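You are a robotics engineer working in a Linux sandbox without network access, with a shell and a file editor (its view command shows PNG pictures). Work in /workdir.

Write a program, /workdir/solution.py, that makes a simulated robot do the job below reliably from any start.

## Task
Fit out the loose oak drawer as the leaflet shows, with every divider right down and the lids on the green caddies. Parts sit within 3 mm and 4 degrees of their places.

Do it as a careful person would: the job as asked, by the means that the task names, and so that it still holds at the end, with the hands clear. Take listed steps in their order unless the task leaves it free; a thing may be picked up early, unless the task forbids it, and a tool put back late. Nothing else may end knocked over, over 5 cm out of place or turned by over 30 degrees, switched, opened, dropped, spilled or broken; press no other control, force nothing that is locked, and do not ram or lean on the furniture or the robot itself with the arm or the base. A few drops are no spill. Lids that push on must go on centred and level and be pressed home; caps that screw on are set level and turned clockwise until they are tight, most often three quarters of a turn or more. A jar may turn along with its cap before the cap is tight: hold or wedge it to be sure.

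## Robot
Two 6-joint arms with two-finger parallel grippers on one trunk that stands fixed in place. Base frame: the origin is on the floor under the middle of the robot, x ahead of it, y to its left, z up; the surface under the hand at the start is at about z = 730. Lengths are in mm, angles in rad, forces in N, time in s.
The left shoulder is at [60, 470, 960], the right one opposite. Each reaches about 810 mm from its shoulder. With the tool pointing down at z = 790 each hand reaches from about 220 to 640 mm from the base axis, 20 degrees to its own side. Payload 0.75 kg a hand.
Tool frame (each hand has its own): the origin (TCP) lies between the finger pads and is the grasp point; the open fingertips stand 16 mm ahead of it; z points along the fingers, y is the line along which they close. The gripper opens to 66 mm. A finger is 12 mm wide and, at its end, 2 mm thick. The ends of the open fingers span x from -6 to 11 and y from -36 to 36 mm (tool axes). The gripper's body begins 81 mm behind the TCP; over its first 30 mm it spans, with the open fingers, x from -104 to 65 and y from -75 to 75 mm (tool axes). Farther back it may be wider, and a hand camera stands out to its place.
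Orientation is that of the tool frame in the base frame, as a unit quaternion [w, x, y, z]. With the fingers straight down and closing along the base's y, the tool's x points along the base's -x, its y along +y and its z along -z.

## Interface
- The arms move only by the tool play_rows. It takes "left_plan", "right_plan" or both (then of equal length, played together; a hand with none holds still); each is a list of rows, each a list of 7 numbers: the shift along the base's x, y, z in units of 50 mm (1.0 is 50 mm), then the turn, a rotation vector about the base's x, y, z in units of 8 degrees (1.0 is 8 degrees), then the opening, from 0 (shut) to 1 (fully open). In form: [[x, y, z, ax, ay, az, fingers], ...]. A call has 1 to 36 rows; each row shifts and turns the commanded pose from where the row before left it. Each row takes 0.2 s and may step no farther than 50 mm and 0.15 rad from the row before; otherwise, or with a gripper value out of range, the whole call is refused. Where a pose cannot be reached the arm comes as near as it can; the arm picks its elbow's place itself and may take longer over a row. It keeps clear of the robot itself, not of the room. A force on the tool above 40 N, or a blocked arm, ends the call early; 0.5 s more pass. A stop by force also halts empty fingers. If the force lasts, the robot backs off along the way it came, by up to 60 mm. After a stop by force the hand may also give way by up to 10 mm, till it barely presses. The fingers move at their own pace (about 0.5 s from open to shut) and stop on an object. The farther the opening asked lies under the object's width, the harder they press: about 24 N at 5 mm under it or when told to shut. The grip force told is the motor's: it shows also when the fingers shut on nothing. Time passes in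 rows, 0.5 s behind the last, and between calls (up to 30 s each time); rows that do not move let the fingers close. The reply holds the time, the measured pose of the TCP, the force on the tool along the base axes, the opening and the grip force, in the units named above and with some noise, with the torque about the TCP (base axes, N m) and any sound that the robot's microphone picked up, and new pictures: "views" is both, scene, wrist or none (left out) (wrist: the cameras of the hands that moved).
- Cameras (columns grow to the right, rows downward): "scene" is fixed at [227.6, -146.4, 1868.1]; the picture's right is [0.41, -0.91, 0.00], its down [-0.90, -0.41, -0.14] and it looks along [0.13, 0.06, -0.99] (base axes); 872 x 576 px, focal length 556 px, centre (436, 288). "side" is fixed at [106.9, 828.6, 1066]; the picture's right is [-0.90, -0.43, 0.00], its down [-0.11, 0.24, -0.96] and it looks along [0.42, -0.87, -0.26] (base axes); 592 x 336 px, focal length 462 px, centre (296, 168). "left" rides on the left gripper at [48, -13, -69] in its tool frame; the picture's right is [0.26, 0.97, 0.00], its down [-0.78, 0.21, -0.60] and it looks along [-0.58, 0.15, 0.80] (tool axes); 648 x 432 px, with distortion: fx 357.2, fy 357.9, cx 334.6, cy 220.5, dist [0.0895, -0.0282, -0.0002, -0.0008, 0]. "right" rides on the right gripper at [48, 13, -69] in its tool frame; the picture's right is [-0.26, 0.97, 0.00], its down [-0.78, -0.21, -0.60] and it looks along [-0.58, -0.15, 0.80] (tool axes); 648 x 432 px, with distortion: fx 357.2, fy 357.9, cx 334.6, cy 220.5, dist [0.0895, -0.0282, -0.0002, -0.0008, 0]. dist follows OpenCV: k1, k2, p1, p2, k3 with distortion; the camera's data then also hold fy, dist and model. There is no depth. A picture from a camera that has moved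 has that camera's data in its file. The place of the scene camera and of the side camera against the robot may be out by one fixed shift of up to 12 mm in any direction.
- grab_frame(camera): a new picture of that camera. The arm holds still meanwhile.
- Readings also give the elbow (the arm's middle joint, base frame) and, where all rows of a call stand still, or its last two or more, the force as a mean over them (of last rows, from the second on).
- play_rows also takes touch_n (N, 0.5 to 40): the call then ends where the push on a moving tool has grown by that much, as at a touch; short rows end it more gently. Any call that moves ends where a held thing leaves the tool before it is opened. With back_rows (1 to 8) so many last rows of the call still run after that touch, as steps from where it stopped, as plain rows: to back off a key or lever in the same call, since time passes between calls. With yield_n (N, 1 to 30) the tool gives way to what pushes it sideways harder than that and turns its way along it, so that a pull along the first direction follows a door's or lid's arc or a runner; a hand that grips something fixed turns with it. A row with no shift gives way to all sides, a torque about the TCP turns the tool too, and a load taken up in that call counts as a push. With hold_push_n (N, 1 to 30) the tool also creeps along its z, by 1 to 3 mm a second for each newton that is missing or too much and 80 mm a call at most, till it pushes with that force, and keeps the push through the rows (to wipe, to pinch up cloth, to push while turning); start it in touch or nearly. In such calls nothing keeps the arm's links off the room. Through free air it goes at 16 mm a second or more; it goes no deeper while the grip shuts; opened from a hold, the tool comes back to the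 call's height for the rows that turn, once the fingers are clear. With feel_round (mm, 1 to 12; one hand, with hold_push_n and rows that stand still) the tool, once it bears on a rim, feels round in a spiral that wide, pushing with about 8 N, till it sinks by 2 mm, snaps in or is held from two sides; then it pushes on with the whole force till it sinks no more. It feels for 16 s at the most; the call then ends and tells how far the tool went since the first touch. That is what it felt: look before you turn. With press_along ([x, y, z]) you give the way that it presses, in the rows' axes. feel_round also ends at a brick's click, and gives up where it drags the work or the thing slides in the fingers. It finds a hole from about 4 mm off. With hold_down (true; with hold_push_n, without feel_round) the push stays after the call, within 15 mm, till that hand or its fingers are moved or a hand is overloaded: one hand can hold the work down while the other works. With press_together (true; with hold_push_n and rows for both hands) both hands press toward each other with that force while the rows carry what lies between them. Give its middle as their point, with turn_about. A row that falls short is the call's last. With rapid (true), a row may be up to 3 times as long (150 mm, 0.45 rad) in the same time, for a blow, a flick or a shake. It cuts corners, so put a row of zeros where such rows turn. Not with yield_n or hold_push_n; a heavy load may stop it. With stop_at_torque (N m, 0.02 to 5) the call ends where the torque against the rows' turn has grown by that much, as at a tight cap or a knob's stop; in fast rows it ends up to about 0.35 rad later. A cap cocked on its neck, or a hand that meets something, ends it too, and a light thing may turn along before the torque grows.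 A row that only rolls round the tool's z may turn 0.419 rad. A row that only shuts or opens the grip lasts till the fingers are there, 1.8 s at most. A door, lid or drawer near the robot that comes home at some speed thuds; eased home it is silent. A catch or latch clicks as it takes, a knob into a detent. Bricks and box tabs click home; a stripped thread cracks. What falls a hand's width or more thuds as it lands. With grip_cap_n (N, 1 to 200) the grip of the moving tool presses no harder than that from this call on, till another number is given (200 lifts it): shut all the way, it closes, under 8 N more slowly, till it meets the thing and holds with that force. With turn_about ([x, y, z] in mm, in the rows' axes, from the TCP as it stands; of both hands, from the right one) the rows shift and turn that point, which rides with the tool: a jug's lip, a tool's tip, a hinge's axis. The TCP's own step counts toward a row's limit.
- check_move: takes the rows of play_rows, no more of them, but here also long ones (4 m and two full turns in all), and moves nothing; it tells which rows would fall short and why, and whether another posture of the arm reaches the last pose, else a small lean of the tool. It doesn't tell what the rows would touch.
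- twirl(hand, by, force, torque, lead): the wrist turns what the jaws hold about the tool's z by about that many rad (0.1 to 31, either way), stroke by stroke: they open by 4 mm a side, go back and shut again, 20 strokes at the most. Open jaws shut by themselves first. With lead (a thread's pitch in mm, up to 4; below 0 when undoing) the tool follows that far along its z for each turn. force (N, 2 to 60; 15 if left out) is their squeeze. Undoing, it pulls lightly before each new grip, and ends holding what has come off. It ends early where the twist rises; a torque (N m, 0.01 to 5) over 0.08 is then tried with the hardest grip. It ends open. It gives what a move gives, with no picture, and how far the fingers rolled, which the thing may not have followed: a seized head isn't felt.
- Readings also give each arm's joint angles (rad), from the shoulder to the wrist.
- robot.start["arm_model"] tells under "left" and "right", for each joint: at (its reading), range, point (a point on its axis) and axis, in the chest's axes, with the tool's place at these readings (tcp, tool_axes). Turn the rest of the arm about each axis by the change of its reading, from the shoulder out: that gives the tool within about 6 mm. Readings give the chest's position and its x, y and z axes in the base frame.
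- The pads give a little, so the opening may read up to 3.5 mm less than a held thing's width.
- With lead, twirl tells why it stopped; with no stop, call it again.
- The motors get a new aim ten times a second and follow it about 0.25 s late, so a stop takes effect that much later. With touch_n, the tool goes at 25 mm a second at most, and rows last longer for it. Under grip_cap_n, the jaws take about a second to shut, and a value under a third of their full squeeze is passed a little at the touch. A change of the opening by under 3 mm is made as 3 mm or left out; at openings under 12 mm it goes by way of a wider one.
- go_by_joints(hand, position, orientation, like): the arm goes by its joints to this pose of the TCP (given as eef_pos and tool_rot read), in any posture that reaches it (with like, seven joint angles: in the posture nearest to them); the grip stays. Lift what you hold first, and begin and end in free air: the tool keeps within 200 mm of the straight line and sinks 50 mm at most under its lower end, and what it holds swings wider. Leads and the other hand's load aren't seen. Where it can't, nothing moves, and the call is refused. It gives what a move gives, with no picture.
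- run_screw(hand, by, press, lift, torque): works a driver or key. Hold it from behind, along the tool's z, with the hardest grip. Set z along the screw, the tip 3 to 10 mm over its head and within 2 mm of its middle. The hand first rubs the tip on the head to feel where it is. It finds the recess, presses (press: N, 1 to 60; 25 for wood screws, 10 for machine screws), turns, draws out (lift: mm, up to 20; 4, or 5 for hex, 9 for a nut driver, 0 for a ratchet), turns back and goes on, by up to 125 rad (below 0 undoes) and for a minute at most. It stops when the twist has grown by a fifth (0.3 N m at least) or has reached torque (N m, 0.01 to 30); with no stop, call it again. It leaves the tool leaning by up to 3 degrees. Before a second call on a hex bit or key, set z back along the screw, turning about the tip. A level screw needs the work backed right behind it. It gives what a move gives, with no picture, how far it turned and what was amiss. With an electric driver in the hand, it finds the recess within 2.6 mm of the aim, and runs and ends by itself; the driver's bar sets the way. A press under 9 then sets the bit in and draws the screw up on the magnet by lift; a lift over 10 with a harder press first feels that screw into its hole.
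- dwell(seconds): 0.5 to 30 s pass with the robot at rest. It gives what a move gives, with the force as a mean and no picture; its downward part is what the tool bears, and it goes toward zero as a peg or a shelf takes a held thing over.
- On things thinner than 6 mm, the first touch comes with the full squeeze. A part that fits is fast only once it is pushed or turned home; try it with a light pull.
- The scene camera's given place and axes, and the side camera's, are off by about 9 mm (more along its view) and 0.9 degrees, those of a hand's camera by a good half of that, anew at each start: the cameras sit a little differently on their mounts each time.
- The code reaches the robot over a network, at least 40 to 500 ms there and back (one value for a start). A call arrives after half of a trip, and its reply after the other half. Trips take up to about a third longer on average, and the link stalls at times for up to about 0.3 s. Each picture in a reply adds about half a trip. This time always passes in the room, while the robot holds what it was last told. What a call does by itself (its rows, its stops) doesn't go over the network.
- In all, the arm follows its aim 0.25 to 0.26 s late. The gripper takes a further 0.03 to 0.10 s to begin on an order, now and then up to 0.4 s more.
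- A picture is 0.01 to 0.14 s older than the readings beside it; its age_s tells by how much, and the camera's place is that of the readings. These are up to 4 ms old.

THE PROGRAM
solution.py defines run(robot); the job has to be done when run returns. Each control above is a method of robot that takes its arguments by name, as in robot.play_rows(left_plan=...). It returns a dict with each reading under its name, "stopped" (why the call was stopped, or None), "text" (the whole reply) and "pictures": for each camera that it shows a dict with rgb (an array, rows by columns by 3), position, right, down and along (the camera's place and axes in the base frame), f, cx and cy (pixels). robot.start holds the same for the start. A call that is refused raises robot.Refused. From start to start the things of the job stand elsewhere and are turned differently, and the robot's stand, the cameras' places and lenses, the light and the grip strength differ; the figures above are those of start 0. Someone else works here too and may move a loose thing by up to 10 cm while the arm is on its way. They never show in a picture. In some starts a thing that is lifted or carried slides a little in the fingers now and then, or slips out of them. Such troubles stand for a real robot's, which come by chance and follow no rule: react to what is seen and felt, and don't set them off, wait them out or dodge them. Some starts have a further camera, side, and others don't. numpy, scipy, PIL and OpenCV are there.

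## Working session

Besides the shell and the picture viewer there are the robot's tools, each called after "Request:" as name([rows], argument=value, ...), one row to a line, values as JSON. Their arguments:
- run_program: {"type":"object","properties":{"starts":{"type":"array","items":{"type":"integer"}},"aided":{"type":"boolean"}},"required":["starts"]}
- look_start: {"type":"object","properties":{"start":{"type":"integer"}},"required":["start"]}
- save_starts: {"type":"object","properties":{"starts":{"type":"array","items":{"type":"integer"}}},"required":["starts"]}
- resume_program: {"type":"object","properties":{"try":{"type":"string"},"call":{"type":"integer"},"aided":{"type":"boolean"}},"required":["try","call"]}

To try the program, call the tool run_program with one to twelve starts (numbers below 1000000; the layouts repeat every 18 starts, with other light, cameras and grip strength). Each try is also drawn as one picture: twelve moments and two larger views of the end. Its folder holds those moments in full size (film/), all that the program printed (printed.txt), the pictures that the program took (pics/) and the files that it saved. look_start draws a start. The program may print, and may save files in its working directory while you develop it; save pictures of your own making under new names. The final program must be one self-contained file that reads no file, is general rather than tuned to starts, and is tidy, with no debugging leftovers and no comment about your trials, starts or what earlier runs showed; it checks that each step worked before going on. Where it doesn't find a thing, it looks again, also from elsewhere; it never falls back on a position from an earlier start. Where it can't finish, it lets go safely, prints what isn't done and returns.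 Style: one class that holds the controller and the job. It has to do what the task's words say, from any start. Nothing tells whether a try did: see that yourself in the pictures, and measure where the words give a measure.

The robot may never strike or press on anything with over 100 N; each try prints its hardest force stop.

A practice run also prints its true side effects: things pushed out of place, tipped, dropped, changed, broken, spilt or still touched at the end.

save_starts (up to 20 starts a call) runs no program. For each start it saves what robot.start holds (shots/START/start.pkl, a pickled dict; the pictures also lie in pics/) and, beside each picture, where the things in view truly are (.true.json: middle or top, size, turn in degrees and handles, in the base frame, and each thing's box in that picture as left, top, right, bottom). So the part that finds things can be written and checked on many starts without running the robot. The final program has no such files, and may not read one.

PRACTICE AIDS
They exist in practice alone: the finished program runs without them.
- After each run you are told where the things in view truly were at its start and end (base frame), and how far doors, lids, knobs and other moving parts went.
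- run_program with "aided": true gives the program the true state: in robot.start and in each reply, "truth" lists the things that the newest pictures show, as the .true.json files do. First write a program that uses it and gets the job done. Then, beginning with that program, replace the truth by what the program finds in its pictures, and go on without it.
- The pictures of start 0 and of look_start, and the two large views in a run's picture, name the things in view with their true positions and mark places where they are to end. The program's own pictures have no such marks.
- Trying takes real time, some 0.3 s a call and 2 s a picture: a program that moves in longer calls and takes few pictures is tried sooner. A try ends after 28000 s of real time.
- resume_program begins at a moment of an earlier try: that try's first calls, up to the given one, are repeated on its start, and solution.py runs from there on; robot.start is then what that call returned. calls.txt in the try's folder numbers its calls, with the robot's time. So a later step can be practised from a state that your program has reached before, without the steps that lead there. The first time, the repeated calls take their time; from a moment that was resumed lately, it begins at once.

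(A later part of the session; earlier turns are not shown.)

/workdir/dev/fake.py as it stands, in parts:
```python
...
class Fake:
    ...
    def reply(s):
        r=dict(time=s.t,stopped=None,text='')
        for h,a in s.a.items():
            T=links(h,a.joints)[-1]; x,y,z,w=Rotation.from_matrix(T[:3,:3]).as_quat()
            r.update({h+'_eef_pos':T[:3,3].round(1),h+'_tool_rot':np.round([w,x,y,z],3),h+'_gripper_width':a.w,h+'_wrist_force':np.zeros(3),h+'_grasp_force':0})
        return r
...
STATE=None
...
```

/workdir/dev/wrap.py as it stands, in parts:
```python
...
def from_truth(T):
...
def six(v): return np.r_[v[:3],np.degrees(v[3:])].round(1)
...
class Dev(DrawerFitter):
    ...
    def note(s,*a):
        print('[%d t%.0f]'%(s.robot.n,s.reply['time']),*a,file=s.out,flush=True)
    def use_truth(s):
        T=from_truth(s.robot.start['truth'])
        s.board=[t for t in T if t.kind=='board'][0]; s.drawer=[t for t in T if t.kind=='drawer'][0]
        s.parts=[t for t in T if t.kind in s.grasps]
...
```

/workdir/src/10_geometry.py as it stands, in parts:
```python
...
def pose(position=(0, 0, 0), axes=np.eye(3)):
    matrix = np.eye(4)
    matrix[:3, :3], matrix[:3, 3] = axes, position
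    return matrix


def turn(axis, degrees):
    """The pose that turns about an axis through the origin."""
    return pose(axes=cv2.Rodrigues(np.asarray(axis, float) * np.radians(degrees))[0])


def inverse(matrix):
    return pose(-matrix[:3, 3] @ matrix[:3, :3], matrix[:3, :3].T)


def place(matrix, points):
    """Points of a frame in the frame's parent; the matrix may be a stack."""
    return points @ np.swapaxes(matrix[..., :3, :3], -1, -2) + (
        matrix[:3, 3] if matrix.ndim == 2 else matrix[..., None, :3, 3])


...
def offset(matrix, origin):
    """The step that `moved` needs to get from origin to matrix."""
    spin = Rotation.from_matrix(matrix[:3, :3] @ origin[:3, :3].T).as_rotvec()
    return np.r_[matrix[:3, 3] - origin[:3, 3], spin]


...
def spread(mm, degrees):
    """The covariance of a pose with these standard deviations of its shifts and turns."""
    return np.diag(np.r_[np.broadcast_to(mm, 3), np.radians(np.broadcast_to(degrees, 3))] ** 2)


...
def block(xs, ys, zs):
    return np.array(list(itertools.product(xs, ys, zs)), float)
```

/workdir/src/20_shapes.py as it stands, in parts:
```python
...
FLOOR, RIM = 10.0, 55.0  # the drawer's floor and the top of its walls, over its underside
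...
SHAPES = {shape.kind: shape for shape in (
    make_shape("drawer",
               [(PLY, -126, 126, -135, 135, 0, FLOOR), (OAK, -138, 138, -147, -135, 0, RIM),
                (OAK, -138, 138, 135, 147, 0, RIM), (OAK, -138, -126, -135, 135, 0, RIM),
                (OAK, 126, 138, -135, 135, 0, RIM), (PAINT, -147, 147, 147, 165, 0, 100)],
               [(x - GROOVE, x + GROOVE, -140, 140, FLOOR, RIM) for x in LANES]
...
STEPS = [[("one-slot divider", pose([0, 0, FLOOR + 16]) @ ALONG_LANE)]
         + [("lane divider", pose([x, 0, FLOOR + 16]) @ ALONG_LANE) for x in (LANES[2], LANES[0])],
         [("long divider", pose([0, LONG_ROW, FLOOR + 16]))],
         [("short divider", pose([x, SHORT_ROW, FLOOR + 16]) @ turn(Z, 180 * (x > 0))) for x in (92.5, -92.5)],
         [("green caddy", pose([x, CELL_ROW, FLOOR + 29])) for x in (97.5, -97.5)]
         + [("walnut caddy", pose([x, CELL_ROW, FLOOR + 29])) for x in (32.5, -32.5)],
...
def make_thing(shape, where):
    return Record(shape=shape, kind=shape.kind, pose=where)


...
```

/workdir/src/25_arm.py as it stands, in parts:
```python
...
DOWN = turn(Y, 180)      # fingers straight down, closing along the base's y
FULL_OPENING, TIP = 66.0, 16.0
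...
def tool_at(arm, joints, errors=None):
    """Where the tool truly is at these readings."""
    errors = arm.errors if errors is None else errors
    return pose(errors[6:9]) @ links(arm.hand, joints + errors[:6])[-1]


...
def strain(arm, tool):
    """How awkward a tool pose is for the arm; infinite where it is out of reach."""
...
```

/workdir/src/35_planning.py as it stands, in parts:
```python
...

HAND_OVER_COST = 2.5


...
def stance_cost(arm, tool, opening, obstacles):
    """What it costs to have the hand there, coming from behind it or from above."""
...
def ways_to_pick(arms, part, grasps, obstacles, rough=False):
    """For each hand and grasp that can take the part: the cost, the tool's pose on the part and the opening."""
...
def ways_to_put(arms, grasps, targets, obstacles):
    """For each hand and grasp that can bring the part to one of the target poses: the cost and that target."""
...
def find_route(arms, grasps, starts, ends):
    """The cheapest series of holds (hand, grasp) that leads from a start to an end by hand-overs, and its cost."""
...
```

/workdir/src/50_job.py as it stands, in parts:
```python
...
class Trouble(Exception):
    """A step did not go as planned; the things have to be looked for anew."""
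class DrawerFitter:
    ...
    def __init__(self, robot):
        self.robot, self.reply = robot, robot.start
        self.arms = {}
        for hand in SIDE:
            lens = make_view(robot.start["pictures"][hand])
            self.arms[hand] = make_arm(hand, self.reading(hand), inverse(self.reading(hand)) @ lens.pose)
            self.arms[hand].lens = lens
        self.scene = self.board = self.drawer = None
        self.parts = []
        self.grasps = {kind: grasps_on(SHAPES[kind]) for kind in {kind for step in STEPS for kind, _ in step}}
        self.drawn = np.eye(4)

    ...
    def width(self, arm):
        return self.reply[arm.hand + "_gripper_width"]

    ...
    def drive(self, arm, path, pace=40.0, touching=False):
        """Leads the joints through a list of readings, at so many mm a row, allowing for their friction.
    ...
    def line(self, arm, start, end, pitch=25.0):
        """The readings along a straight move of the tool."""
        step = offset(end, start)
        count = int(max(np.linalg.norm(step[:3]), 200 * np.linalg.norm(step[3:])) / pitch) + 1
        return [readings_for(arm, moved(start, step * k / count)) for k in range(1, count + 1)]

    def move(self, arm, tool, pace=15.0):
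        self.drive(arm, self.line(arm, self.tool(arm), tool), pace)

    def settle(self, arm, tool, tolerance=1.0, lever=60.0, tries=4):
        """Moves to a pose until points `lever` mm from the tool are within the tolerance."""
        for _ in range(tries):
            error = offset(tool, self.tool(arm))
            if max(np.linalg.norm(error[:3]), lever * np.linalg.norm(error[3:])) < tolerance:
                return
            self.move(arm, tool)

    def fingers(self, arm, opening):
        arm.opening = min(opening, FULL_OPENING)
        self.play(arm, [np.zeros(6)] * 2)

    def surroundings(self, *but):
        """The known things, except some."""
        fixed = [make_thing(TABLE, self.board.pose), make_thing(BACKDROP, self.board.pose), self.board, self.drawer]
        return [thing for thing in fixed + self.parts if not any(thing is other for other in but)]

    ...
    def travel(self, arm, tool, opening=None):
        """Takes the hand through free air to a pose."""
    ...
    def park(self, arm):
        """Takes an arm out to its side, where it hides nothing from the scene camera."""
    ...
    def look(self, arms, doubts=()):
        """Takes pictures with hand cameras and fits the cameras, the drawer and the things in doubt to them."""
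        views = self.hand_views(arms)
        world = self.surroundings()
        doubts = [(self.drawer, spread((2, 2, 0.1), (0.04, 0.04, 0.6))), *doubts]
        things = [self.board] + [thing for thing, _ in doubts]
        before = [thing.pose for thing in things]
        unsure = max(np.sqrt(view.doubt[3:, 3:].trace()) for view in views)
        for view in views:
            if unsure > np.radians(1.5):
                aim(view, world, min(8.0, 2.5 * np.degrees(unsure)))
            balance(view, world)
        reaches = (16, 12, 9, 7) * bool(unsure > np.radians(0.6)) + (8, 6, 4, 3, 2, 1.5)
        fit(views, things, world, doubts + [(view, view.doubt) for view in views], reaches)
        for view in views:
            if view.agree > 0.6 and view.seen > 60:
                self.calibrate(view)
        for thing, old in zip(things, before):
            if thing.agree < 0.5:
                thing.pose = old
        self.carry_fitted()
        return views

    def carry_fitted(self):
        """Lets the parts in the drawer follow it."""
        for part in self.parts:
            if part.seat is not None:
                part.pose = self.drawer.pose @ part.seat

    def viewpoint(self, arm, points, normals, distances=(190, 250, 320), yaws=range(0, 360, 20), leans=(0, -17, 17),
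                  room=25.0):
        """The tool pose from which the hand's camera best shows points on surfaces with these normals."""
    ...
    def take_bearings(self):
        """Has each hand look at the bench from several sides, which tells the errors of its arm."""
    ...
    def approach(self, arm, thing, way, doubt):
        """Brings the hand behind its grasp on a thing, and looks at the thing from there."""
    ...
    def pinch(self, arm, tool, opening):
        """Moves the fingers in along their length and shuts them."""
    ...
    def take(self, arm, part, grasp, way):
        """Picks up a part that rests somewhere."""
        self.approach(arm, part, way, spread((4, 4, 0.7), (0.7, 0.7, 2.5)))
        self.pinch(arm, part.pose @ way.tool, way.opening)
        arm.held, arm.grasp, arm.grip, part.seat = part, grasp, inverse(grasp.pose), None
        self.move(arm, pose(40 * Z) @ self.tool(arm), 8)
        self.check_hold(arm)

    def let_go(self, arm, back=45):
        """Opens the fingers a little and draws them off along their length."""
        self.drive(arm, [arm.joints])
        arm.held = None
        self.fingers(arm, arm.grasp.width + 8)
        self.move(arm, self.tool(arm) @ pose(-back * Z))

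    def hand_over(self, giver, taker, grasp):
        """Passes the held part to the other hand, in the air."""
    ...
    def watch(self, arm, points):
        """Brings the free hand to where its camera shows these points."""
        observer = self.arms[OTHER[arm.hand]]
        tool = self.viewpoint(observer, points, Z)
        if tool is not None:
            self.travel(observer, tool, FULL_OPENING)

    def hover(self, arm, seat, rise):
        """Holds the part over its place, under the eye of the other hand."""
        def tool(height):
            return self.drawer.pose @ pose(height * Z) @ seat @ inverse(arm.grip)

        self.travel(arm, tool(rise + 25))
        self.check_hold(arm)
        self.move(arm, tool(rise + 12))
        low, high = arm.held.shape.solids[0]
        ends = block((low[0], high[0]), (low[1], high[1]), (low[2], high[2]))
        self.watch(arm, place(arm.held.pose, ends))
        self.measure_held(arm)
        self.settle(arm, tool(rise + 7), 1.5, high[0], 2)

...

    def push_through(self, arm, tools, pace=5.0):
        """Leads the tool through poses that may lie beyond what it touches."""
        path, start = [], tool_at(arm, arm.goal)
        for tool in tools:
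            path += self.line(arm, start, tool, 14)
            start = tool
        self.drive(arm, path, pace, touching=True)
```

```bash
cd /workdir && cat dev/wrap.py dev/mk.py dev/fake.py dev/lib.py dev/x3.py dev/x4.py dev/v.py dev/t20.py; ls runs; ls shots/0 shots/0/pics 2>/dev/null
```

```text
# ======================= development wrapper (not part of the final program)
import pickle as _pk, time as _tm, traceback as _tb, zlib as _zl, base64 as _b64
np.set_printoptions(linewidth=220, suppress=True, precision=1)
NAMES={'lane divider':'lane divider','one-slot divider':'one-slot divider','long walnut divider':'long divider','short walnut divider':'short divider','painted caddy':'green caddy','walnut caddy':'walnut caddy','caddy lid':'lid','loose oak drawer':'drawer','drawer kit board':'board'}
def from_truth(T):
    out=[]
    for x in T:
        if x['name'] not in NAMES: continue
        k=NAMES[x['name']]; P=pose(x['centre'])@turn(Z,x['yaw'])
        if k=='drawer': P=P@turn(Z,180)@pose([0,-23.5,-50])
        if k=='board': P=P@turn(Z,90)@pose([0,0,-2])
        if k=='lid': P=P@pose([0,0,-7.5])
        if x['tilt']>80: P=P@turn(X,90)
        t=make_thing(SHAPES[k],P); t.tilt=x['tilt']; t.seat=None; out.append(t)
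    return out
def draw(view,things,world,scale=1.5,label=''):
    im=view.rgb.copy(); im[~view.free]=im[~view.free]//2+[40,0,40]
    im=cv2.resize(im,None,fx=scale,fy=scale,interpolation=cv2.INTER_CUBIC)
    for t in things:
        s=edge_samples(view,t,world,5)
        for u in (project(view,place(t.pose,s.points))+.5)*scale-.5: cv2.circle(im,tuple((u*16).round().astype(int)),12,(0,0,255),-1,cv2.LINE_AA,4)
    cv2.putText(im,label,(4,14),0,.5,(255,255,0))
    return im
def six(v): return np.r_[v[:3],np.degrees(v[3:])].round(1)
class Spy:
    def __init__(s,robot): s.robot=robot; s.start=robot.start; s.Refused=robot.Refused; s.calls=[]; s.n=0
    def __getattr__(s,name):
        def f(**kw):
            r=getattr(s.robot,name)(**kw); s.n+=1
            q=dict(r)
            if q.get('pictures'): q['pictures']={c:{**p,'rgb':cv2.imencode('.png',np.asarray(p['rgb']))[1]} for c,p in q['pictures'].items()}
            s.calls.append((name,kw,q)); return r
        return f
class Dev(DrawerFitter):
    shots=0; quiet=False
    def note(s,*a):
        print('[%d t%.0f]'%(s.robot.n,s.reply['time']),*a,file=s.out,flush=True)
    def use_truth(s):
        T=from_truth(s.robot.start['truth'])
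        s.board=[t for t in T if t.kind=='board'][0]; s.drawer=[t for t in T if t.kind=='drawer'][0]
        s.parts=[t for t in T if t.kind in s.grasps]
    def look(s,arms,doubts=(),**kw):
        doubts=list(doubts); old=[t.pose for t,_ in doubts]; d0=s.drawer.pose
        views=super().look(arms,doubts,**kw)
        for v in views:
            s.shots+=1
            s.note(' look#%d'%s.shots,v.arm.hand,'agree %.2f/%d'%(v.agree,v.seen),'cam',six(offset(v.pose,v.expected)),'drawer %.2f/%d'%(s.drawer.agree,s.drawer.seen),six(offset(s.drawer.pose,d0))[[0,1,5]])
            cv2.imwrite('v%03d.jpg'%s.shots,draw(v,[s.board,s.drawer]+[t for t,_ in doubts],s.surroundings(),1.5,str(s.shots))[...,::-1])
        for (t,_),o in zip(doubts,old): s.note('   ',t.kind,'%.2f/%d'%(t.agree,t.seen),'moved',six(offset(t.pose,o)),'sd',six(np.sqrt(np.diag(t.covariance))*10)/10)
        return views
    def checkpoint(s,name):
        st={k:v for k,v in vars(s).items() if k in('arms','scene','board','drawer','parts','drawn','shots')}
        class P(_pk.Pickler):
            def persistent_id(_,o):
                for k,v in SHAPES.items():
                    if o is v: return k
                if isinstance(o,np.ndarray) and o.size>50000: return ('big',o.shape,o.dtype.str)
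        with open('cp_%s_%d.pkl'%(name,s.robot.n),'wb') as f: P(f).dump(st)
    def restore(s,blob):
        import io
        class U(_pk.Unpickler):
            def persistent_load(_,k): return np.ones(k[1],k[2]) if isinstance(k,tuple) else SHAPES[k]
        st=U(io.BytesIO(_zl.decompress(_b64.b64decode(blob)))).load(); s.robot.n=CALL0
        vars(s).update(st); s.sense(s.robot.start)
def run(robot):
    spy=Spy(robot); t0=_tm.time()
    if STATE:
        class Fake:
            pass
        spy.start=dict(robot.start); spy.start['pictures']={h:dict(right=X,down=Y,along=Z,position=0*Z,rgb=np.zeros((4,4,3),np.uint8),f=1,cx=1,cy=1) for h in SIDE}
    d=Dev(spy); d.out=open('out.txt','w')
    if STATE: d.restore(STATE)
    try: main(d)
    except Exception:
        print(_tb.format_exc()[-900:]); d.note(_tb.format_exc())
    finally:
        d.note('end, real %.0f s, cpu %.0f s'%(_tm.time()-t0,_tm.process_time())); _pk.dump((dict(robot.start),spy.calls),open('calls.pkl','wb'))
# usage: mk.py experiment [checkpoint.pkl]
import sys,glob,zlib,base64,re
s=''.join(open(f).read() for f in sorted(glob.glob('/workdir/src/*.py')))
s=s.split('\n\ndef run(robot)')[0]
s+=open('/workdir/dev/wrap.py').read()
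if len(sys.argv)>2:
    s+='STATE=%r\nCALL0=%s\n'%(base64.b64encode(zlib.compress(open(sys.argv[2],'rb').read())).decode(),re.findall(r'_(\d+)\.pkl',sys.argv[2])[0])
else: s+='STATE=None\n'
s+=open('/workdir/dev/%s.py'%sys.argv[1]).read()
open('/workdir/solution.py','w').write(s); compile(s,'solution.py','exec')
# kinematic stand-in (no contacts) to catch plain bugs offline: python3 dev/fake.py LAYOUT
import sys,os,pickle,json
exec(compile(open('/workdir/solution.py').read(),'solution.py','exec'))
class Fake:
    class Refused(Exception): pass
    def __init__(s,n):
        s.start=pickle.load(open(f'/workdir/shots/{n}/start.pkl','rb')); s.tr=json.load(open(f'/workdir/shots/{n}/pics/000_scene.true.json'))['things']
        s.start['truth']=s.tr; s.T=from_truth(s.tr); s.t=0; s.a={}; s.rng=np.random.default_rng(n)
        s.T.append(make_thing(TABLE,[t for t in s.T if t.kind=='board'][0].pose))
        for h in SIDE:
            w,*xyz=s.start[h+'_tool_rot']; T=pose(s.start[h+'_eef_pos'],Rotation.from_quat([*xyz,w]).as_matrix())
            a=make_arm(h,T,inverse(T)@make_view(s.start['pictures'][h]).pose); a.cmd=T; a.w=66.; a.errors=s.rng.normal(size=15)*np.r_[[.015]*6,[3]*6,[.005]*3]; s.a[h]=a
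    def reply(s):
        r=dict(time=s.t,stopped=None,text='')
        for h,a in s.a.items():
            T=links(h,a.joints)[-1]; x,y,z,w=Rotation.from_matrix(T[:3,:3]).as_quat()
            r.update({h+'_eef_pos':T[:3,3].round(1),h+'_tool_rot':np.round([w,x,y,z],3),h+'_gripper_width':a.w,h+'_wrist_force':np.zeros(3),h+'_grasp_force':0})
        return r
    def play_rows(s,**kw):
        for h,a in s.a.items():
            rows=kw.get(h+'_plan',[]); assert len(rows)<=36
            for r in rows:
                assert np.linalg.norm(r[:3])<=1 and np.linalg.norm(r[3:6])*8<=8.59 and 0<=r[6]<=1,r
                a.cmd=moved(a.cmd,np.array(r[:6])*np.repeat([50,np.radians(8)],3)); q=joints_for(h,a.cmd); s.t+=.2
                assert np.abs(links(h,q)[-1]-a.cmd).max()<.1,'unreachable'
                a.joints=np.clip(a.joints,q-a.play,q+a.play); T=tool_at(a,a.joints); w=r[6]*66
                if a.held and w>a.w+1:
                    o=s.a[OTHER[h]]
                    if o.held is a.held: o.grip=inverse(tool_at(o,o.joints))@a.held.pose
                    a.held=None
                if not a.held:
                    a.w=w
                    for t in s.T if w<1 else []:
                        if t.kind in('board','table'): continue
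                        if clearance(place(T,block([2],np.linspace(-25,25,26),[13])),[t])==0:
                            P=place(inverse(T)@t.pose,skin(t.shape.solids,3)); P=P[(abs(P[:,0]-2)<5)&(abs(P[:,2]-11)<5)&(abs(P[:,1])<35),1]
                            a.held=t; a.grip=pose(-Y*(P.max()+P.min())/2)@inverse(T)@t.pose; a.w=np.ptp(P)-1; break
                if a.held and s.a[OTHER[h]].held is not a.held:
                    old=a.held.pose; a.held.pose=T@a.grip
                    if a.held.kind=='drawer':
                        d=offset(a.held.pose,old); a.held.pose=pose([d[0],d[1],0])@old
                        for t in s.T:
                            if t is not a.held and t.kind not in('board','table') and (abs(place(inverse(old),t.pose[:3,3]))<[135,135,90]).all(): t.pose=pose([d[0],d[1],0])@t.pose
        s.t+=.5; r=s.reply()
        if kw.get('views')=='wrist': r['pictures']={h:s.grab_frame(h)['pictures'][h] for h in s.a if h+'_plan' in kw}
        return r
    def grab_frame(s,camera):
        p=dict(s.start['pictures'][camera]); v=make_view(p); a=s.a.get(camera)
        if a:
            C=links(camera,a.joints)[-1]@a.mount; p.update(position=C[:3,3],right=C[:3,0],down=C[:3,1],along=C[:3,2]); v.pose=camera_at(a,tool_at(a,a.joints))
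        px=pixel_grid(v,1); im=np.concatenate([render(v,s.T,c)[0] for c in np.array_split(px,8)]).reshape(v.rgb.shape)
        for b in s.a.values(): cover(v,arm_hulls(b,tool_at(b,b.joints),b.w)[:2 if b is a else 9],0)
        im[~v.free]=30; p['rgb']=cv2.GaussianBlur(im,(0,0),.7).astype(np.uint8)
        return dict(pictures={camera:p},stopped=None,text='',truth=s.tr)
STATE=None
os.makedirs('/workdir/fake',exist_ok=True); os.chdir('/workdir/fake')
run(Fake(int(sys.argv[1])))
import glob,pickle,json,sys
for f in sorted(glob.glob('/workdir/src/*.py')): exec(compile(open(f).read(),f,'exec'))
np.set_printoptions(linewidth=200,suppress=True,precision=2)
def pics(run,tag=None):
    out=[]
    for e in pickle.load(open(f'runs/{run}/log.pkl','rb')):
        if (tag is None or e['tag']==tag) and e['rep'].get('pictures'):
            for c,p in e['rep']['pictures'].items(): out.append((c,p,e))
    return out
def save(im,n='pics/a.png'): cv2.imwrite(n,im[...,::-1])
def tile(ims,cols):
    h=max(i.shape[0] for i in ims);w=max(i.shape[1] for i in ims)
    W=np.zeros((h*((len(ims)+cols-1)//cols),w*cols,3),np.uint8)
    for k,i in enumerate(ims): W[k//cols*h:k//cols*h+i.shape[0],k%cols*w:k%cols*w+i.shape[1]]=i
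    return W
def draw(view,things,world,scale=1.5,label=''):
    im=view.rgb.copy(); im[~view.free]=im[~view.free]//2+[40,0,40]
    im=cv2.resize(im,None,fx=scale,fy=scale,interpolation=cv2.INTER_CUBIC)
    for t in things:
        s=edge_samples(view,t,world,4)
        for u in (project(view,place(t.pose,s.points))+.5)*scale-.5: cv2.circle(im,tuple((u*16).round().astype(int)),12,(0,0,255),-1,cv2.LINE_AA,4)
    cv2.putText(im,label,(4,14),0,.5,(255,255,0))
    return im
NAMES={'lane divider':'lane divider','one-slot divider':'one-slot divider','long walnut divider':'long divider','short walnut divider':'short divider','painted caddy':'green caddy','walnut caddy':'walnut caddy','caddy lid':'lid','loose oak drawer':'drawer','drawer kit board':'board'}
def from_truth(T):
    out=[]
    for x in T:
        if x['name'] not in NAMES: continue
        k=NAMES[x['name']]; P=pose(x['centre'])@turn(Z,x['yaw'])
        if k=='drawer': P=P@turn(Z,180)@pose([0,-23.5,-50])
        if k=='board': P=P@turn(Z,90)@pose([0,0,-2])
        if k=='lid': P=P@pose([0,0,-7.5])
        t=make_thing(SHAPES[k],P); t.tilt=x['tilt']; out.append(t)
    return out
def truth(s): return from_truth(json.load(open(f'shots/{s}/pics/000_scene.true.json'))['things'])
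def toolread(rep,h):
    w,x,y,z=rep[h+'_tool_rot']; return pose(rep[h+'_eef_pos'],Rotation.from_quat([x,y,z,w]).as_matrix())
def plot(series,w=600,h=300,title=''):
    im=np.full((h,w,3),255,np.uint8); allx=np.concatenate([s[0] for s in series]); ally=np.concatenate([s[1] for s in series])
    x0,x1,y0,y1=allx.min(),allx.max()+1e-9,ally.min(),ally.max()+1e-9
    cols=[(200,0,0),(0,130,0),(0,0,220),(200,130,0),(150,0,150),(0,150,150),(0,0,0)]
    for k,(x,y) in enumerate(series):
        p=np.c_[40+(np.array(x)-x0)/(x1-x0)*(w-50),h-20-(np.array(y)-y0)/(y1-y0)*(h-40)].astype(np.int32)
        cv2.polylines(im,[p],False,cols[k%7],1,cv2.LINE_AA)
        for u in p: cv2.circle(im,tuple(u),2,cols[k%7],-1)
    if y0<0<y1: y=int(h-20+y0/(y1-y0)*(h-40)); cv2.line(im,(40,y),(w,y),(180,180,180))
    for t,u in (('%.1f'%y1,(0,25)),('%.1f'%y0,(0,h-20)),('%.1f'%x0,(40,h-4)),('%.1f'%x1,(w-50,h-4)),(title,(100,14))): cv2.putText(im,t,u,0,.42,(0,0,0))
    return im
def main(d):
    kind,seat=STEPS[0][0]
    arm=d.arms['left']; part=arm.held; rng=np.random.default_rng(0)
    if part is None: return
    def off(): 
        S=d.drawer.pose@pose(45*Z)@seat; return six(offset(inverse(S)@part.pose,np.eye(4)))
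    for trial in range(12):
        mode=('plain','roll')[trial%2]; side=(1,-1)[trial//2%2]
        d.settle(arm,d.drawer.pose@pose(53*Z)@seat@inverse(arm.grip),1.5,139,2)
        d.measure_held(arm); d.note('grip',six(offset(arm.grip,inverse(arm.grasp.pose))))
        T=d.lead_in(arm,seat,1,side,18)
        if mode=='plain':
            d.settle(arm,T(0,0,-5),.7,139,4); d.note(mode,'start',off())
            for dep in (0,5,10): d.push_through(arm,[T(0,0,dep)]); d.note('  ',dep,off())
            if off()[2]>-7:
                for k in range(2):
                    d.push_through(arm,[T(a,c,7) for a,c in ((0,4),(0,-4),(3,0),(-3,0),(0,0))]+[T(0,0,12)]); d.note('   wig',off())
                    if off()[2]<-7: break
        else:
            d.move(arm,T(-1.5,-3,-9,1,1.2)); d.settle(arm,T(-1.5,-3,-5,1,1.2),1.2,139,3); d.note(mode,side,'start err',six(offset(d.tool(arm),T(-1.5,-3,-5,1,1.2))))
            for a in ((-1.5,-3,5,1,1.2),(3,-3,5,1,1.2),(3,-3,7,1,0),(2,3,8,1,0),(1,2,11,.4,0),(0,0,15,0,0)):
                d.push_through(arm,[T(*a)]); d.note('  ',a,six(offset(d.tool(arm),T(*a))))
            d.note('   end',off())
        d.move(arm,d.drawer.pose@pose(58*Z)@seat@inverse(arm.grip),6)
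def main(d):
    arm=d.arms['left']; rng=np.random.default_rng(0)
    for C in (pose([450,70,900])@turn(Z,-90)@DOWN,):
        d.travel(arm,C); d.note('stretch',np.linalg.norm(span(arm,C)))
        for pace in (15,4,15,4,40,2):
            E=[]
            for k in range(22):
                T=moved(C,np.r_[rng.normal(size=3)*[2,2,4],rng.normal(size=3)*.004])
                d.move(arm,T,pace); E.append(six(offset(d.tool(arm),T)))
            d.note(pace,'rms',np.sqrt(np.mean(np.square(E[2:]),0)).round(2).tolist(),arm.sag*1e3,arm.play*1e3)
# v.py RUN n n n -> pics/a.png
import sys,cv2,numpy as np,glob
r=glob.glob('/workdir/runs/%s*'%sys.argv[1])[0] if sys.argv[1]!='fake' else '/workdir/fake'
ims=[cv2.imread('%s/v%03d.jpg'%(r,int(n))) for n in sys.argv[2:]]
sc=1 if len(ims)==1 else .8 if len(ims)<=4 else .55; cols=1 if len(ims)==1 else 2 if len(ims)<=4 else 3
ims=[cv2.resize(i,(int(972*sc),int(648*sc)),interpolation=cv2.INTER_AREA) for i in ims]
while len(ims)%cols: ims.append(ims[0]*0)
cv2.imwrite('/workdir/pics/a.png',np.vstack([np.hstack(ims[i:i+cols]) for i in range(0,len(ims),cols)]))
exec(open('dev/lib.py').read())
import time
G={k:grasps_on(s) for k,s in SHAPES.items() if k not in('drawer','board')}
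arms={h:make_arm(h,pose([300,-150*SIDE[h],1000])@DOWN,np.eye(4)) for h in SIDE}
for s in map(int,sys.argv[1:]):
    T=truth(s); board=[t for t in T if t.kind=='board'][0]; dr=[t for t in T if t.kind=='drawer'][0]
    fixed=[board,make_thing(TABLE,board.pose),make_thing(BACKDROP,board.pose),dr]
    parts=[t for t in T if t.kind in G]
    for p in parts:
        if p.tilt>80: p.pose=p.pose@turn(X,90)
    home=dr.pose.copy(); line=[]; t0=time.time()
    for step in STEPS:
        for kind,P in step:
            c=[p for p in parts if p.kind==kind and not hasattr(p,'done')]
            if not c: line.append('missing'); continue
            p=c[0]; obs=fixed+[q for q in parts if q is not p]; res=[]
            for sh in (0,90,125):
                dr.pose=pose(-X*sh)@home
                for q in parts:
                    if hasattr(q,'done'): q.pose=dr.pose@q.done
                st=ways_to_pick(arms,p,G[kind],obs); ro=''
                if min([w.cost for w in st.values()]+[9])>2: st=ways_to_pick(arms,p,G[kind],obs,True); ro='*'
                en=ways_to_put(arms,G[kind],[Record(pose=dr.pose@P@y) for y in p.shape.symmetries],obs)
                r,cost=find_route(arms,G[kind],st,en)
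                res.append((cost,'%s@%d %s%s %.1f'%(kind[:2],sh,ro,''.join(h[0] for h,_ in r) if r else '-%d/%d'%(len(st),len(en)),cost)))
                if cost<2.5: break
            b=min(res)
            if b[0]>1.5 or '@0' not in b[1]: line.append(b[1] if b[0]<6 else str([r[1] for r in res]))
            p.done=P
    print(s,home[:2,3],'|'.join(line),'%.0fs'%(time.time()-t0),flush=True)
002_start0
003_start14
003_start2
004_start2
005_start14
006_start14
006_start2
007_start0
008_start0
009_start2
010_start2
011_start2
012_start2
013_start2
014_start2
shots/0:
pics
start.pkl

shots/0/pics:
000_left.json
000_left.png
000_left.true.json
000_right.json
000_right.png
000_right.true.json
000_scene.json
000_scene.png
000_scene.true.json
000_side.json
000_side.png
000_side.true.json
```

View /workdir/start0/pics/000_scene.png

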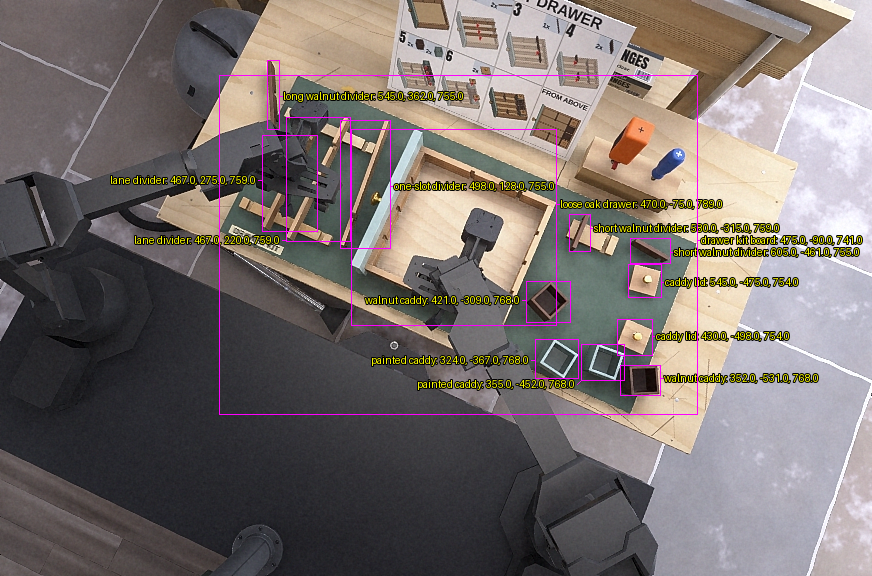

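```bash
cd /workdir && python3 - <<'EOF'
s=open('src/50_job.py').read()
i=s.index("    def hover(self, arm, seat, rise):")
s=s[:i]+'''    def push_through(self, arm, tools, pace=5.0):
        """Leads the tool through poses that may lie beyond what it touches."""
        path, start = [], tool_at(arm, arm.goal)
        for tool in tools:
            path += self.line(arm, start, tool, 14)
            start = tool
        self.drive(arm, path, pace, touching=True)

    def misfit(self, part, seat):
        """Where the part's corners are from where they belong, in the drawer's axes."""
        points = block(*part.shape.solids[0].T)
        return place(inverse(self.drawer.pose) @ part.pose, points) - place(seat, points)

    def over(self, arm, seat, height, aside=(0, 0)):
        """The tool pose that holds the part so high over its seat."""
        return self.drawer.pose @ pose([*aside, height]) @ seat @ inverse(arm.grip)

    def sink(self, arm, seat, heights, aside=(0, 0)):
        """Lowers the held part through these heights, until something holds it up. Gives the height reached."""
        for height in heights:
            self.push_through(arm, [self.over(arm, seat, height, aside)])
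            reached = self.misfit(arm.held, seat)[:, 2].mean()
            if reached > height + 7:
                break
        return reached

    def put_in(self, arm, seat):
        """Lowers the held part into its seat, under the eye of the other hand, and lets it go."""
        part = arm.held
        entry = 8.0 if part.kind == "lid" else RIM - FLOOR
        self.travel(arm, self.over(arm, seat, entry + 28))
        self.check_hold(arm)
        self.move(arm, self.over(arm, seat, entry + 14))
        self.watch(arm, place(part.pose, block(*part.shape.solids[0].T)))
        for attempt in range(5):
            self.measure_held(arm)
            self.settle(arm, self.over(arm, seat, entry + 8), 1.5, part.shape.bounds[1, 0], 2)
            self.measure_held(arm, 0.4)
            self.settle(arm, self.over(arm, seat, entry + 5), 0.9, part.shape.bounds[1, 0], 4)
            reached = self.sink(arm, seat, np.arange(entry - 1, -12, -5.5))
            self.measure_held(arm)
            if self.misfit(part, seat)[:, 2].max() < 3:
                break
            self.move(arm, self.over(arm, seat, entry + 12), 8)
            self.check_hold(arm)
        self.let_go(arm)
        part.seat = inverse(self.drawer.pose) @ part.pose
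        self.look(list(self.arms.values()), [(part, spread(1.5, 1.5))])

    # ------------------------------------------------------------ the drawer

    def slide_drawer(self, distance):
        """Takes the drawer by its near wall and slides it so far toward the robot."""
        shift, options = pose(-distance * X), []
        for arm, along, yaw, lean in itertools.product(self.arms.values(), (0, 58, -30), (90, -90), (0, -20, 20)):
            grasp = pose([-132, along, RIM - 12]) @ turn(Z, yaw) @ DOWN @ turn(Y, lean) @ pose((4 - TIP) * Z)
            tool = self.drawer.pose @ grasp
            cost = stance_cost(arm, tool, 34, self.surroundings()) + strain(arm, shift @ tool)
            options.append((cost + ((along - 15) / 50) ** 2 + (lean / 30) ** 2, arm, grasp))
        cost, arm, grasp = min(options, key=lambda option: option[0])
        if cost == np.inf:
            raise Trouble("neither hand can take the drawer")
        self.approach(arm, self.drawer, Record(tool=grasp, opening=34), None)
        self.pinch(arm, self.drawer.pose @ grasp, 34)
        if not 7 < self.width(arm) < 16:
            raise Trouble("the hand has missed the drawer's wall")
        start = self.tool(arm)
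        self.push_through(arm, [shift @ start], 8)
        slid = pose(offset(self.tool(arm), start)[:3] * [1, 1, 0])
        self.drawer.pose, self.drawn = slid @ self.drawer.pose, self.drawn - slid[0, 3]
        self.carry_fitted()
        self.drive(arm, [arm.joints])
        self.fingers(arm, 34)
        self.move(arm, self.tool(arm) @ pose(-70 * Z))
        tool = self.viewpoint(arm, place(self.drawer.pose, block((-130, 130), (-140, 140), [RIM])), Z, (320, 380))
        self.travel(arm, tool, FULL_OPENING)
        self.look([arm], [(self.drawer, spread((6, 6, 0.1), (0.04, 0.04, 3)))])

    # ------------------------------------------------------------ the job

    def plan(self, kind, seat):
        """The cheapest way to fill a seat: which part, by which holds, and how far to slide the drawer first."""
        grasps, best = self.grasps[kind], Record(cost=np.inf)
        parts = [part for part in self.parts if part.kind == kind and part.seat is None]
        fitted = [part for part in self.parts if part.seat is not None]
        for rough in (False, True):
            picks = [ways_to_pick(self.arms, part, grasps, self.surroundings(part), rough) for part in parts]
            for slide in [0] + [drawn - self.drawn for drawn in (125, 90, 45, 0) if abs(drawn - self.drawn) > 25]:
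                drawer = pose(-slide * X) @ self.drawer.pose
                overhang = self.board.shape.bounds[0, 0] - (inverse(self.board.pose) @ drawer @ seat)[0, 3]
                extra = SLIDE_COST * bool(slide) + max(overhang, 0) / 8
                if extra > best.cost:
                    continue
                obstacles = [make_thing(thing.shape, pose(-slide * X) @ thing.pose) for thing in [self.drawer] + fitted]
                targets = [Record(seat=seat @ twist, pose=drawer @ seat @ twist) for twist in SHAPES[kind].symmetries]
                puts = ways_to_put(self.arms, grasps, targets, obstacles + self.surroundings(self.drawer, *self.parts))
                for part, ways in zip(parts, picks):
                    route, cost = find_route(self.arms, grasps, ways, puts)
                    if cost + extra < best.cost:
                        best = Record(cost=cost + extra, slide=slide, part=part, route=route, way=ways[route[0]],
                                      seat=puts[route[-1]].target.seat)
            if best.cost < 6:
                break
        return best

    def fill(self, kind, seat):
        """Brings a part of this kind to the seat."""
        plan = self.plan(kind, seat)
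        if plan.cost == np.inf:
            raise Trouble(f"no {kind} can be reached")
        if plan.slide:
            self.slide_drawer(plan.slide)
            return self.fill(kind, seat)
        holds = [(self.arms[hand], self.grasps[kind][index]) for hand, index in plan.route]
        self.take(holds[0][0], plan.part, holds[0][1], plan.way)
        for (giver, _), (taker, grasp) in zip(holds, holds[1:]):
            self.hand_over(giver, taker, grasp)
        self.put_in(holds[-1][0], plan.seat)
'''
s=s.replace("self.drawn = np.eye(4)","self.drawn = 0.0")
s=s.replace("""        doubts = [(self.drawer, spread((2, 2, 0.1), (0.04, 0.04, 0.6))), *doubts]
""","""        wide = any(doubt[:3, :3].trace() > 30 for _, doubt in doubts)
        if not any(thing is self.drawer for thing, _ in doubts):
            doubts = [(self.drawer, spread((2, 2, 0.1), (0.04, 0.04, 0.6))), *doubts]
""")
s=s.replace("bool(unsure > np.radians(0.6))","bool(wide or unsure > np.radians(0.6))")
s=s.replace("""                thing.pose = old
        self.carry_fitted()""","""                thing.pose = old
            if getattr(thing, "seat", None) is not None:
                thing.seat = inverse(self.drawer.pose) @ thing.pose
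        self.carry_fitted()""")
open('src/50_job.py','w').write(s)
s=open('src/35_planning.py').read()
s=s.replace("HAND_OVER_COST = 2.5\n","HAND_OVER_COST, SLIDE_COST = 2.5, 1.5\n")
open('src/35_planning.py','w').write(s)
s=open('dev/wrap.py').read()
s=s.replace("    def checkpoint(s,name):","""    def true_misfit(s,kind,seat):
        T=from_truth(s.reply.get('truth') or []); dr=[t for t in T if t.kind=='drawer']; c=[t for t in T if t.kind==kind]
        if not dr or not c: return 'no truth'
        t=min(c,key=lambda t:np.linalg.norm(t.pose[:3,3]-(dr[0].pose@seat)[:3,3])); o=six(offset(inverse(dr[0].pose)@t.pose,seat)); n=len(t.shape.symmetries)
        return 'TRUE %s yaw %.1f tilt %.1f'%(o[:3],(o[5]+180/n)%(360/n)-180/n,t.tilt)
    def put_in(s,arm,seat,*a):
        s._seat=seat; p=arm.held; s.note('PUT',p.kind,arm.hand); r=super().put_in(arm,seat,*a)
        s.note('DONE',p.kind,'est',six(offset(p.seat,seat)) if p.seat is not None else None,s.true_misfit(p.kind,seat)); s._seat=None; return r
    def measure_held(s,arm,*a,**k):
        r=super().measure_held(arm,*a,**k)
        if getattr(s,'_seat',None) is not None: s.note('    est',six(offset(inverse(s.drawer.pose)@arm.held.pose,s._seat)),s.true_misfit(arm.held.kind,s._seat),'grip',six(offset(arm.grip,inverse(arm.grasp.pose))))
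        return r
    def sink(s,arm,seat,*a,**k):
        s.note('  sink from',six(offset(inverse(s.drawer.pose)@arm.held.pose,seat))); r=super().sink(arm,seat,*a,**k)
        s.note('  sunk to',six(offset(inverse(s.drawer.pose)@arm.held.pose,seat)),'cmd err',six(offset(s.tool(arm),tool_at(arm,arm.goal)))); return r
    def plan(s,kind,seat,*a):
        t=_tm.process_time(); p=super().plan(kind,seat,*a)
        s.note('PLAN',kind,seat[:2,3],'cost %.1f'%p.cost,*(('slide %.0f'%p.slide,p.route,p.part.pose[:3,3],'lean %.0f'%np.degrees(np.arccos(-(p.part.pose@p.way.tool)[2,2]))) if p.cost<np.inf else ()),'cpu %.1f'%(_tm.process_time()-t)); return p
    def check_hold(s,arm):
        s.note('  hold',arm.hand,s.width(arm)); super().check_hold(arm)
    def checkpoint(s,name):""")
open('dev/wrap.py','w').write(s)
EOF
cat > dev/x5.py <<'EOF'
def main(d):
    if not STATE:
        d.use_truth(); d.take_bearings()
    k=0
    for step in STEPS:
        for kind,seat in step:
            k+=1
            if any(p.seat is not None and p.kind==kind and np.linalg.norm(p.seat[:3,3]-seat[:3,3])<25 for p in d.parts): continue
            d.checkpoint('s%d'%k); d.fill(kind,seat)
    if d.drawn>25: d.slide_drawer(-d.drawn)
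    for a in d.arms.values(): d.park(a)
EOF
python3 dev/mk.py x5 && time python3 dev/fake.py 17; grep -v "look#" fake/out.txt | cut -c1-200 | head -70
```

```text
Traceback (most recent call last):
  File "solution.py", line 1326, in run
  File "solution.py", line 1340, in main
  File "solution.py", line 1226, in fill
  File "solution.py", line 1228, in fill
  File "solution.py", line 1079, in take
  File "solution.py", line 1303, in check_hold
  File "solution.py", line 1034, in check_hold
Trouble: the right hand does not hold the short divider

[26 t65] PLAN one-slot divider [0. 0.] cost 0.4 slide 0 (('left', 89),) [418. 265. 759.] lean 12 cpu 0.6
[28 t69]     one-slot divider 1.00/176 moved [ 0.  0. -0. -0. -0.  0.] sd [1.4 0.3 0.6 0.2 0.5 0.2]
[35 t77]   hold left 7.008808542599832
[35 t77] PUT one-slot divider left
[36 t83]   hold left 7.008808542599832
[39 t90]     one-slot divider 0.99/134 moved [ 0.2 -0.1 -0.  -0.  -0.1  0.1] sd [0.4 0.7 0.4 0.2 0.2 0.2]
[39 t90]     est [ 0.3  0.1 59.1 -0.1 -0.1  0. ] no truth grip [-0.1  0.1  0.1 -0.1 -0.  -0. ]
[41 t92]     one-slot divider 1.00/126 moved [-0.1  0.1  0.1  0.   0.  -0. ] sd [0.3 0.6 0.4 0.2 0.2 0.2]
[41 t92]     est [ 0.3  0.3 53.   0.  -0.   0.1] no truth grip [-0.1  0.1  0.1 -0.1 -0.  -0. ]
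[42 t92]   sink from [ 0.4  0.3 50.   0.  -0.  -0. ]
[53 t102]   sunk to [  0.3   0.2 -11.    0.   -0.    0. ] cmd err [ 0.3  0.2  0.1  0.  -0.   0. ]
[54 t103]     one-slot divider 1.00/48 moved [ 0.  -0.   0.  -0.1 -0.  -0. ] sd [0.7 1.1 1.1 0.9 0.7 0.5]
[54 t103]     est [  0.3   0.2 -10.9  -0.   -0.    0. ] no truth grip [-0.1  0.1  0.  -0.1 -0.1 -0. ]
[58 t107]     one-slot divider 1.00/78 moved [ 0.   0.1 -0.1  0.  -0.1  0.1] sd [0.6 0.7 0.8 0.4 1.1 0.2]
[58 t107] DONE one-slot divider est [  0.3   0.2 -11.   -0.   -0.1   0.1] no truth
[58 t107] PLAN lane divider [65.  0.] cost 1.7 slide 125 (('left', 89),) [418. 320. 759.] lean 12 cpu 0.9
[73 t133]     drawer 1.00/341 moved [-0.2  0.1 -0.  -0.   0.   0. ] sd [0.3 0.5 0.1 0.  0.  0.1]
[73 t133] PLAN lane divider [65.  0.] cost 0.2 slide 0 (('left', 89),) [418. 320. 759.] lean 12 cpu 0.6
[75 t138]     lane divider 1.00/153 moved [ 0. -0.  0.  0.  0.  0.] sd [0.5 0.3 0.6 0.2 0.3 0.1]
[82 t145]   hold left 7.019397128420259
[82 t145] PUT lane divider left
[83 t151]   hold left 7.019397128420259
[86 t157]     lane divider 0.99/156 moved [ 0.   0.  -0.1 -0.   0.  -0.1] sd [0.5 0.4 0.4 0.3 0.2 0.2]
[86 t157]     est [-0.1 -0.  58.9 -0.   0.  -0. ] no truth grip [ 0.   0.1  0.1  0.  -0.   0. ]
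[88 t159]     lane divider 0.99/154 moved [ 0.   0.   0.1 -0.1  0.   0. ] sd [0.4 0.4 0.3 0.3 0.2 0.2]
[88 t159]     est [-0.1  0.  53.1 -0.  -0.1  0. ] no truth grip [ 0.   0.  -0.1  0.1 -0.1  0. ]
[89 t159]   sink from [ 0.1  0.  50.  -0.  -0.   0. ]
[100 t169]   sunk to [ -0.    0.1 -11.1   0.1   0.   -0.1] cmd err [ 0.   0.1 -0.1  0.1  0.  -0.1]
[101 t170]     lane divider 1.00/76 moved [ 0.  0.  0.  0. -0. -0.] sd [0.5 0.5 0.5 0.4 0.4 0.2]
[101 t170]     est [  0.    0.1 -11.    0.1   0.   -0.1] no truth grip [ 0.   0.1 -0.1  0.  -0.1  0. ]
[105 t175]     lane divider 1.00/84 moved [ 0.  -0.   0.   0.  -0.1  0. ] sd [0.5 0.4 0.5 0.5 0.6 0.3]
[105 t175] DONE lane divider est [  0.    0.1 -11.    0.1  -0.1  -0.1] no truth
[105 t175] PLAN lane divider [-65.   0.] cost 0.8 slide 0 (('left', 85),) [418. 375. 759.] lean 0 cpu 0.4
[107 t180]     lane divider 0.99/182 moved [ 0. -0. -0.  0.  0.  0.] sd [0.4 0.3 0.6 0.2 0.3 0.1]
[114 t188]   hold left 7.018385338466739
[114 t188] PUT lane divider left
[115 t193]   hold left 7.018385338466739
[118 t198]     lane divider 1.00/140 moved [ 0.  -0.  -0.  -0.   0.1 -0. ] sd [0.4 0.7 0.4 0.2 0.2 0.2]
[118 t198]     est [ 0.1  0.1 59.  -0.   0.  -0. ] no truth grip [-0.   0.   0.   0.1 -0.   0. ]
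[120 t199]     lane divider 1.00/142 moved [ 0.   0.  -0.1  0.  -0.  -0. ] sd [0.3 0.5 0.3 0.2 0.2 0.2]
[120 t199]     est [ 0.  0. 53.  0.  0.  0.] no truth grip [-0.   0.   0.1  0.1  0.   0. ]
[121 t200]   sink from [ 0.  -0.  50.   0.  -0.1  0. ]
[132 t210]   sunk to [ -0.    0.  -11.   -0.   -0.1  -0. ] cmd err [-0.   0.  -0.  -0.  -0.1 -0. ]
[133 t211]     lane divider 1.00/72 moved [-0.   0.   0.  -0.1  0.   0. ] sd [0.5 0.7 0.5 0.4 0.4 0.3]
[133 t211]     est [ -0.    0.  -11.   -0.1  -0.1  -0. ] no truth grip [-0.   0.   0.   0.1 -0.   0. ]
[137 t215]     lane divider 1.00/96 moved [ 0.  -0.   0.1 -0.  -0.1 -0. ] sd [0.5 0.6 0.5 0.4 0.6 0.3]
[137 t215] DONE lane divider est [ -0.   -0.  -10.9  -0.1  -0.2  -0.1] no truth
[137 t215] PLAN long divider [  0. -74.] cost 0.9 slide 0 (('left', 88),) [388. 469. 755.] lean 12 cpu 0.6
[139 t221]     long divider 0.99/145 moved [ 0.   0.1 -0.  -0.   0.  -0. ] sd [0.5 0.3 0.6 0.3 0.4 0.1]
[146 t228]   hold left 7.007157328405015
[146 t228] PUT long divider left
[148 t236]   hold left 7.007157328405015
[151 t242]     long divider 1.00/184 moved [-0.1  0.  -0.  -0.1  0.   0. ] sd [0.4 0.6 0.3 0.2 0.2 0.2]
[151 t242]     est [ 0.   0.1 59.  -0.  -0.   0. ] no truth grip [-0.1  0.  -0.  -0.1 -0.  -0. ]
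[153 t244]     long divider 1.00/186 moved [-0.  -0.  -0.1  0.   0.   0. ] sd [0.4 0.5 0.3 0.2 0.2 0.2]
[153 t244]     est [-0.  0. 53. -0.  0.  0.] no truth grip [-0.1  0.   0.  -0.1 -0.  -0. ]
[154 t244]   sink from [-0.  -0.1 50.  -0.   0.  -0. ]
[165 t254]   sunk to [ -0.    0.  -11.   -0.1  -0.   -0. ] cmd err [-0.   0.1  0.  -0.1 -0.  -0. ]
[166 t255]     long divider 0.96/72 moved [0.4 0.1 0.  0.  0.1 0. ] sd [1.1 0.6 0.5 0.8 0.5 0.3]
[166 t255]     est [  0.3   0.2 -10.9  -0.    0.   -0. ] no truth grip [ 0.3 -0.   0.1 -0.  -0.1 -0. ]
[170 t260]     long divider 0.98/132 moved [-0. -0.  0.  0. -0.  0.] sd [0.8 0.7 0.4 1.2 0.4 0.2]
[170 t260] DONE long divider est [  0.4   0.1 -10.9  -0.    0.    0. ] no truth
[170 t260] PLAN short divider [92.5 30. ] cost 0.9 slide 0 (('right', 61),) [ 575. -189.  755.] lean 24 cpu 0.9
[172 t263]     short divider 0.99/89 moved [ 0.  0. -0. -0. -0. -0.] sd [0.3 0.2 0.7 0.3 0.7 0.2]
[179 t270]   hold right 7.1172007178503485
[179 t270] PUT short divider right
[180 t275]   hold right 7.1172007178503485
[183 t279]     short divider 0.98/119 moved [ 0.1  0.  -0.   0.   0.2  0. ] sd [0.5 0.5 0.4 0.2 0.6 0.2]
[183 t279]     est [-0.2  0.2 59.  -0.   0.2  0.1] no truth grip [ 0.1 -0.   0.1  0.  -0.2 -0. ]
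[185 t281]     short divider 0.99/116 moved [ 0. -0. -0. -0.  0.  0.] sd [0.4 0.4 0.4 0.2 0.5 0.2]
real	2m12.796s
user	2m3.388s
sys	0m4.033s
```

```bash
cd /workdir && sed -i 's/extra = SLIDE_COST \* bool(slide) + max(overhang, 0) \/ 8/extra = SLIDE_COST * bool(slide) + (self.drawn + slide) \/ 150 + max(overhang, 0) \/ 8/' src/50_job.py && python3 dev/mk.py x5 && tail -32 fake/out.txt | cut -c1-170 | grep -v look | head -14
```

```text
[185 t281]     short divider 0.99/116 moved [ 0. -0. -0. -0.  0.  0.] sd [0.4 0.4 0.4 0.2 0.5 0.2]
[185 t281]     est [ 0.1 -0.1 53.   0.   0.  -0. ] no truth grip [ 0.1 -0.   0.1  0.  -0.2 -0. ]
[186 t282]   sink from [ 0.1 -0.  50.   0.   0.  -0. ]
[197 t291]   sunk to [ -0.1  -0.1 -11.1  -0.   -0.    0. ] cmd err [-0.1 -0.1 -0.2 -0.  -0.   0. ]
[198 t292]     short divider 1.00/62 moved [-0.  -0.   0.1  0.  -0.  -0. ] sd [0.4 0.6 0.4 0.8 1.3 0.3]
[198 t292]     est [ -0.1  -0.2 -11.1  -0.   -0.1  -0. ] no truth grip [ 0.1  0.   0.1  0.  -0.1 -0. ]
[202 t297]     short divider 0.91/93 moved [ 0.  -0.1 -0.  -0.   0.   0. ] sd [0.5 0.6 0.7 1.4 1.1 0.2]
[202 t297] DONE short divider est [ -0.1  -0.2 -11.1  -0.   -0.    0. ] no truth
[202 t297] PLAN short divider [-92.5  30. ] cost 4.6 slide -35 (('right', 74),) [ 610. -320.  755.] lean 18 cpu 8.2
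[217 t323]     drawer 1.00/344 moved [-0.1 -0.1 -0.  -0.   0.   0. ] sd [0.3 0.4 0.1 0.  0.  0.1]
[217 t323] PLAN short divider [-92.5  30. ] cost 3.1 slide 0 (('right', 74),) [ 610. -320.  755.] lean 18 cpu 7.6
[219 t328]     short divider 0.98/95 moved [ 0.  -0.1 -0.   0.   0.  -0. ] sd [0.5 0.9 0.6 0.4 0.4 0.3]
[226 t336]   hold right 11.683410419787542
[226 t336] Traceback (most recent call last):
```

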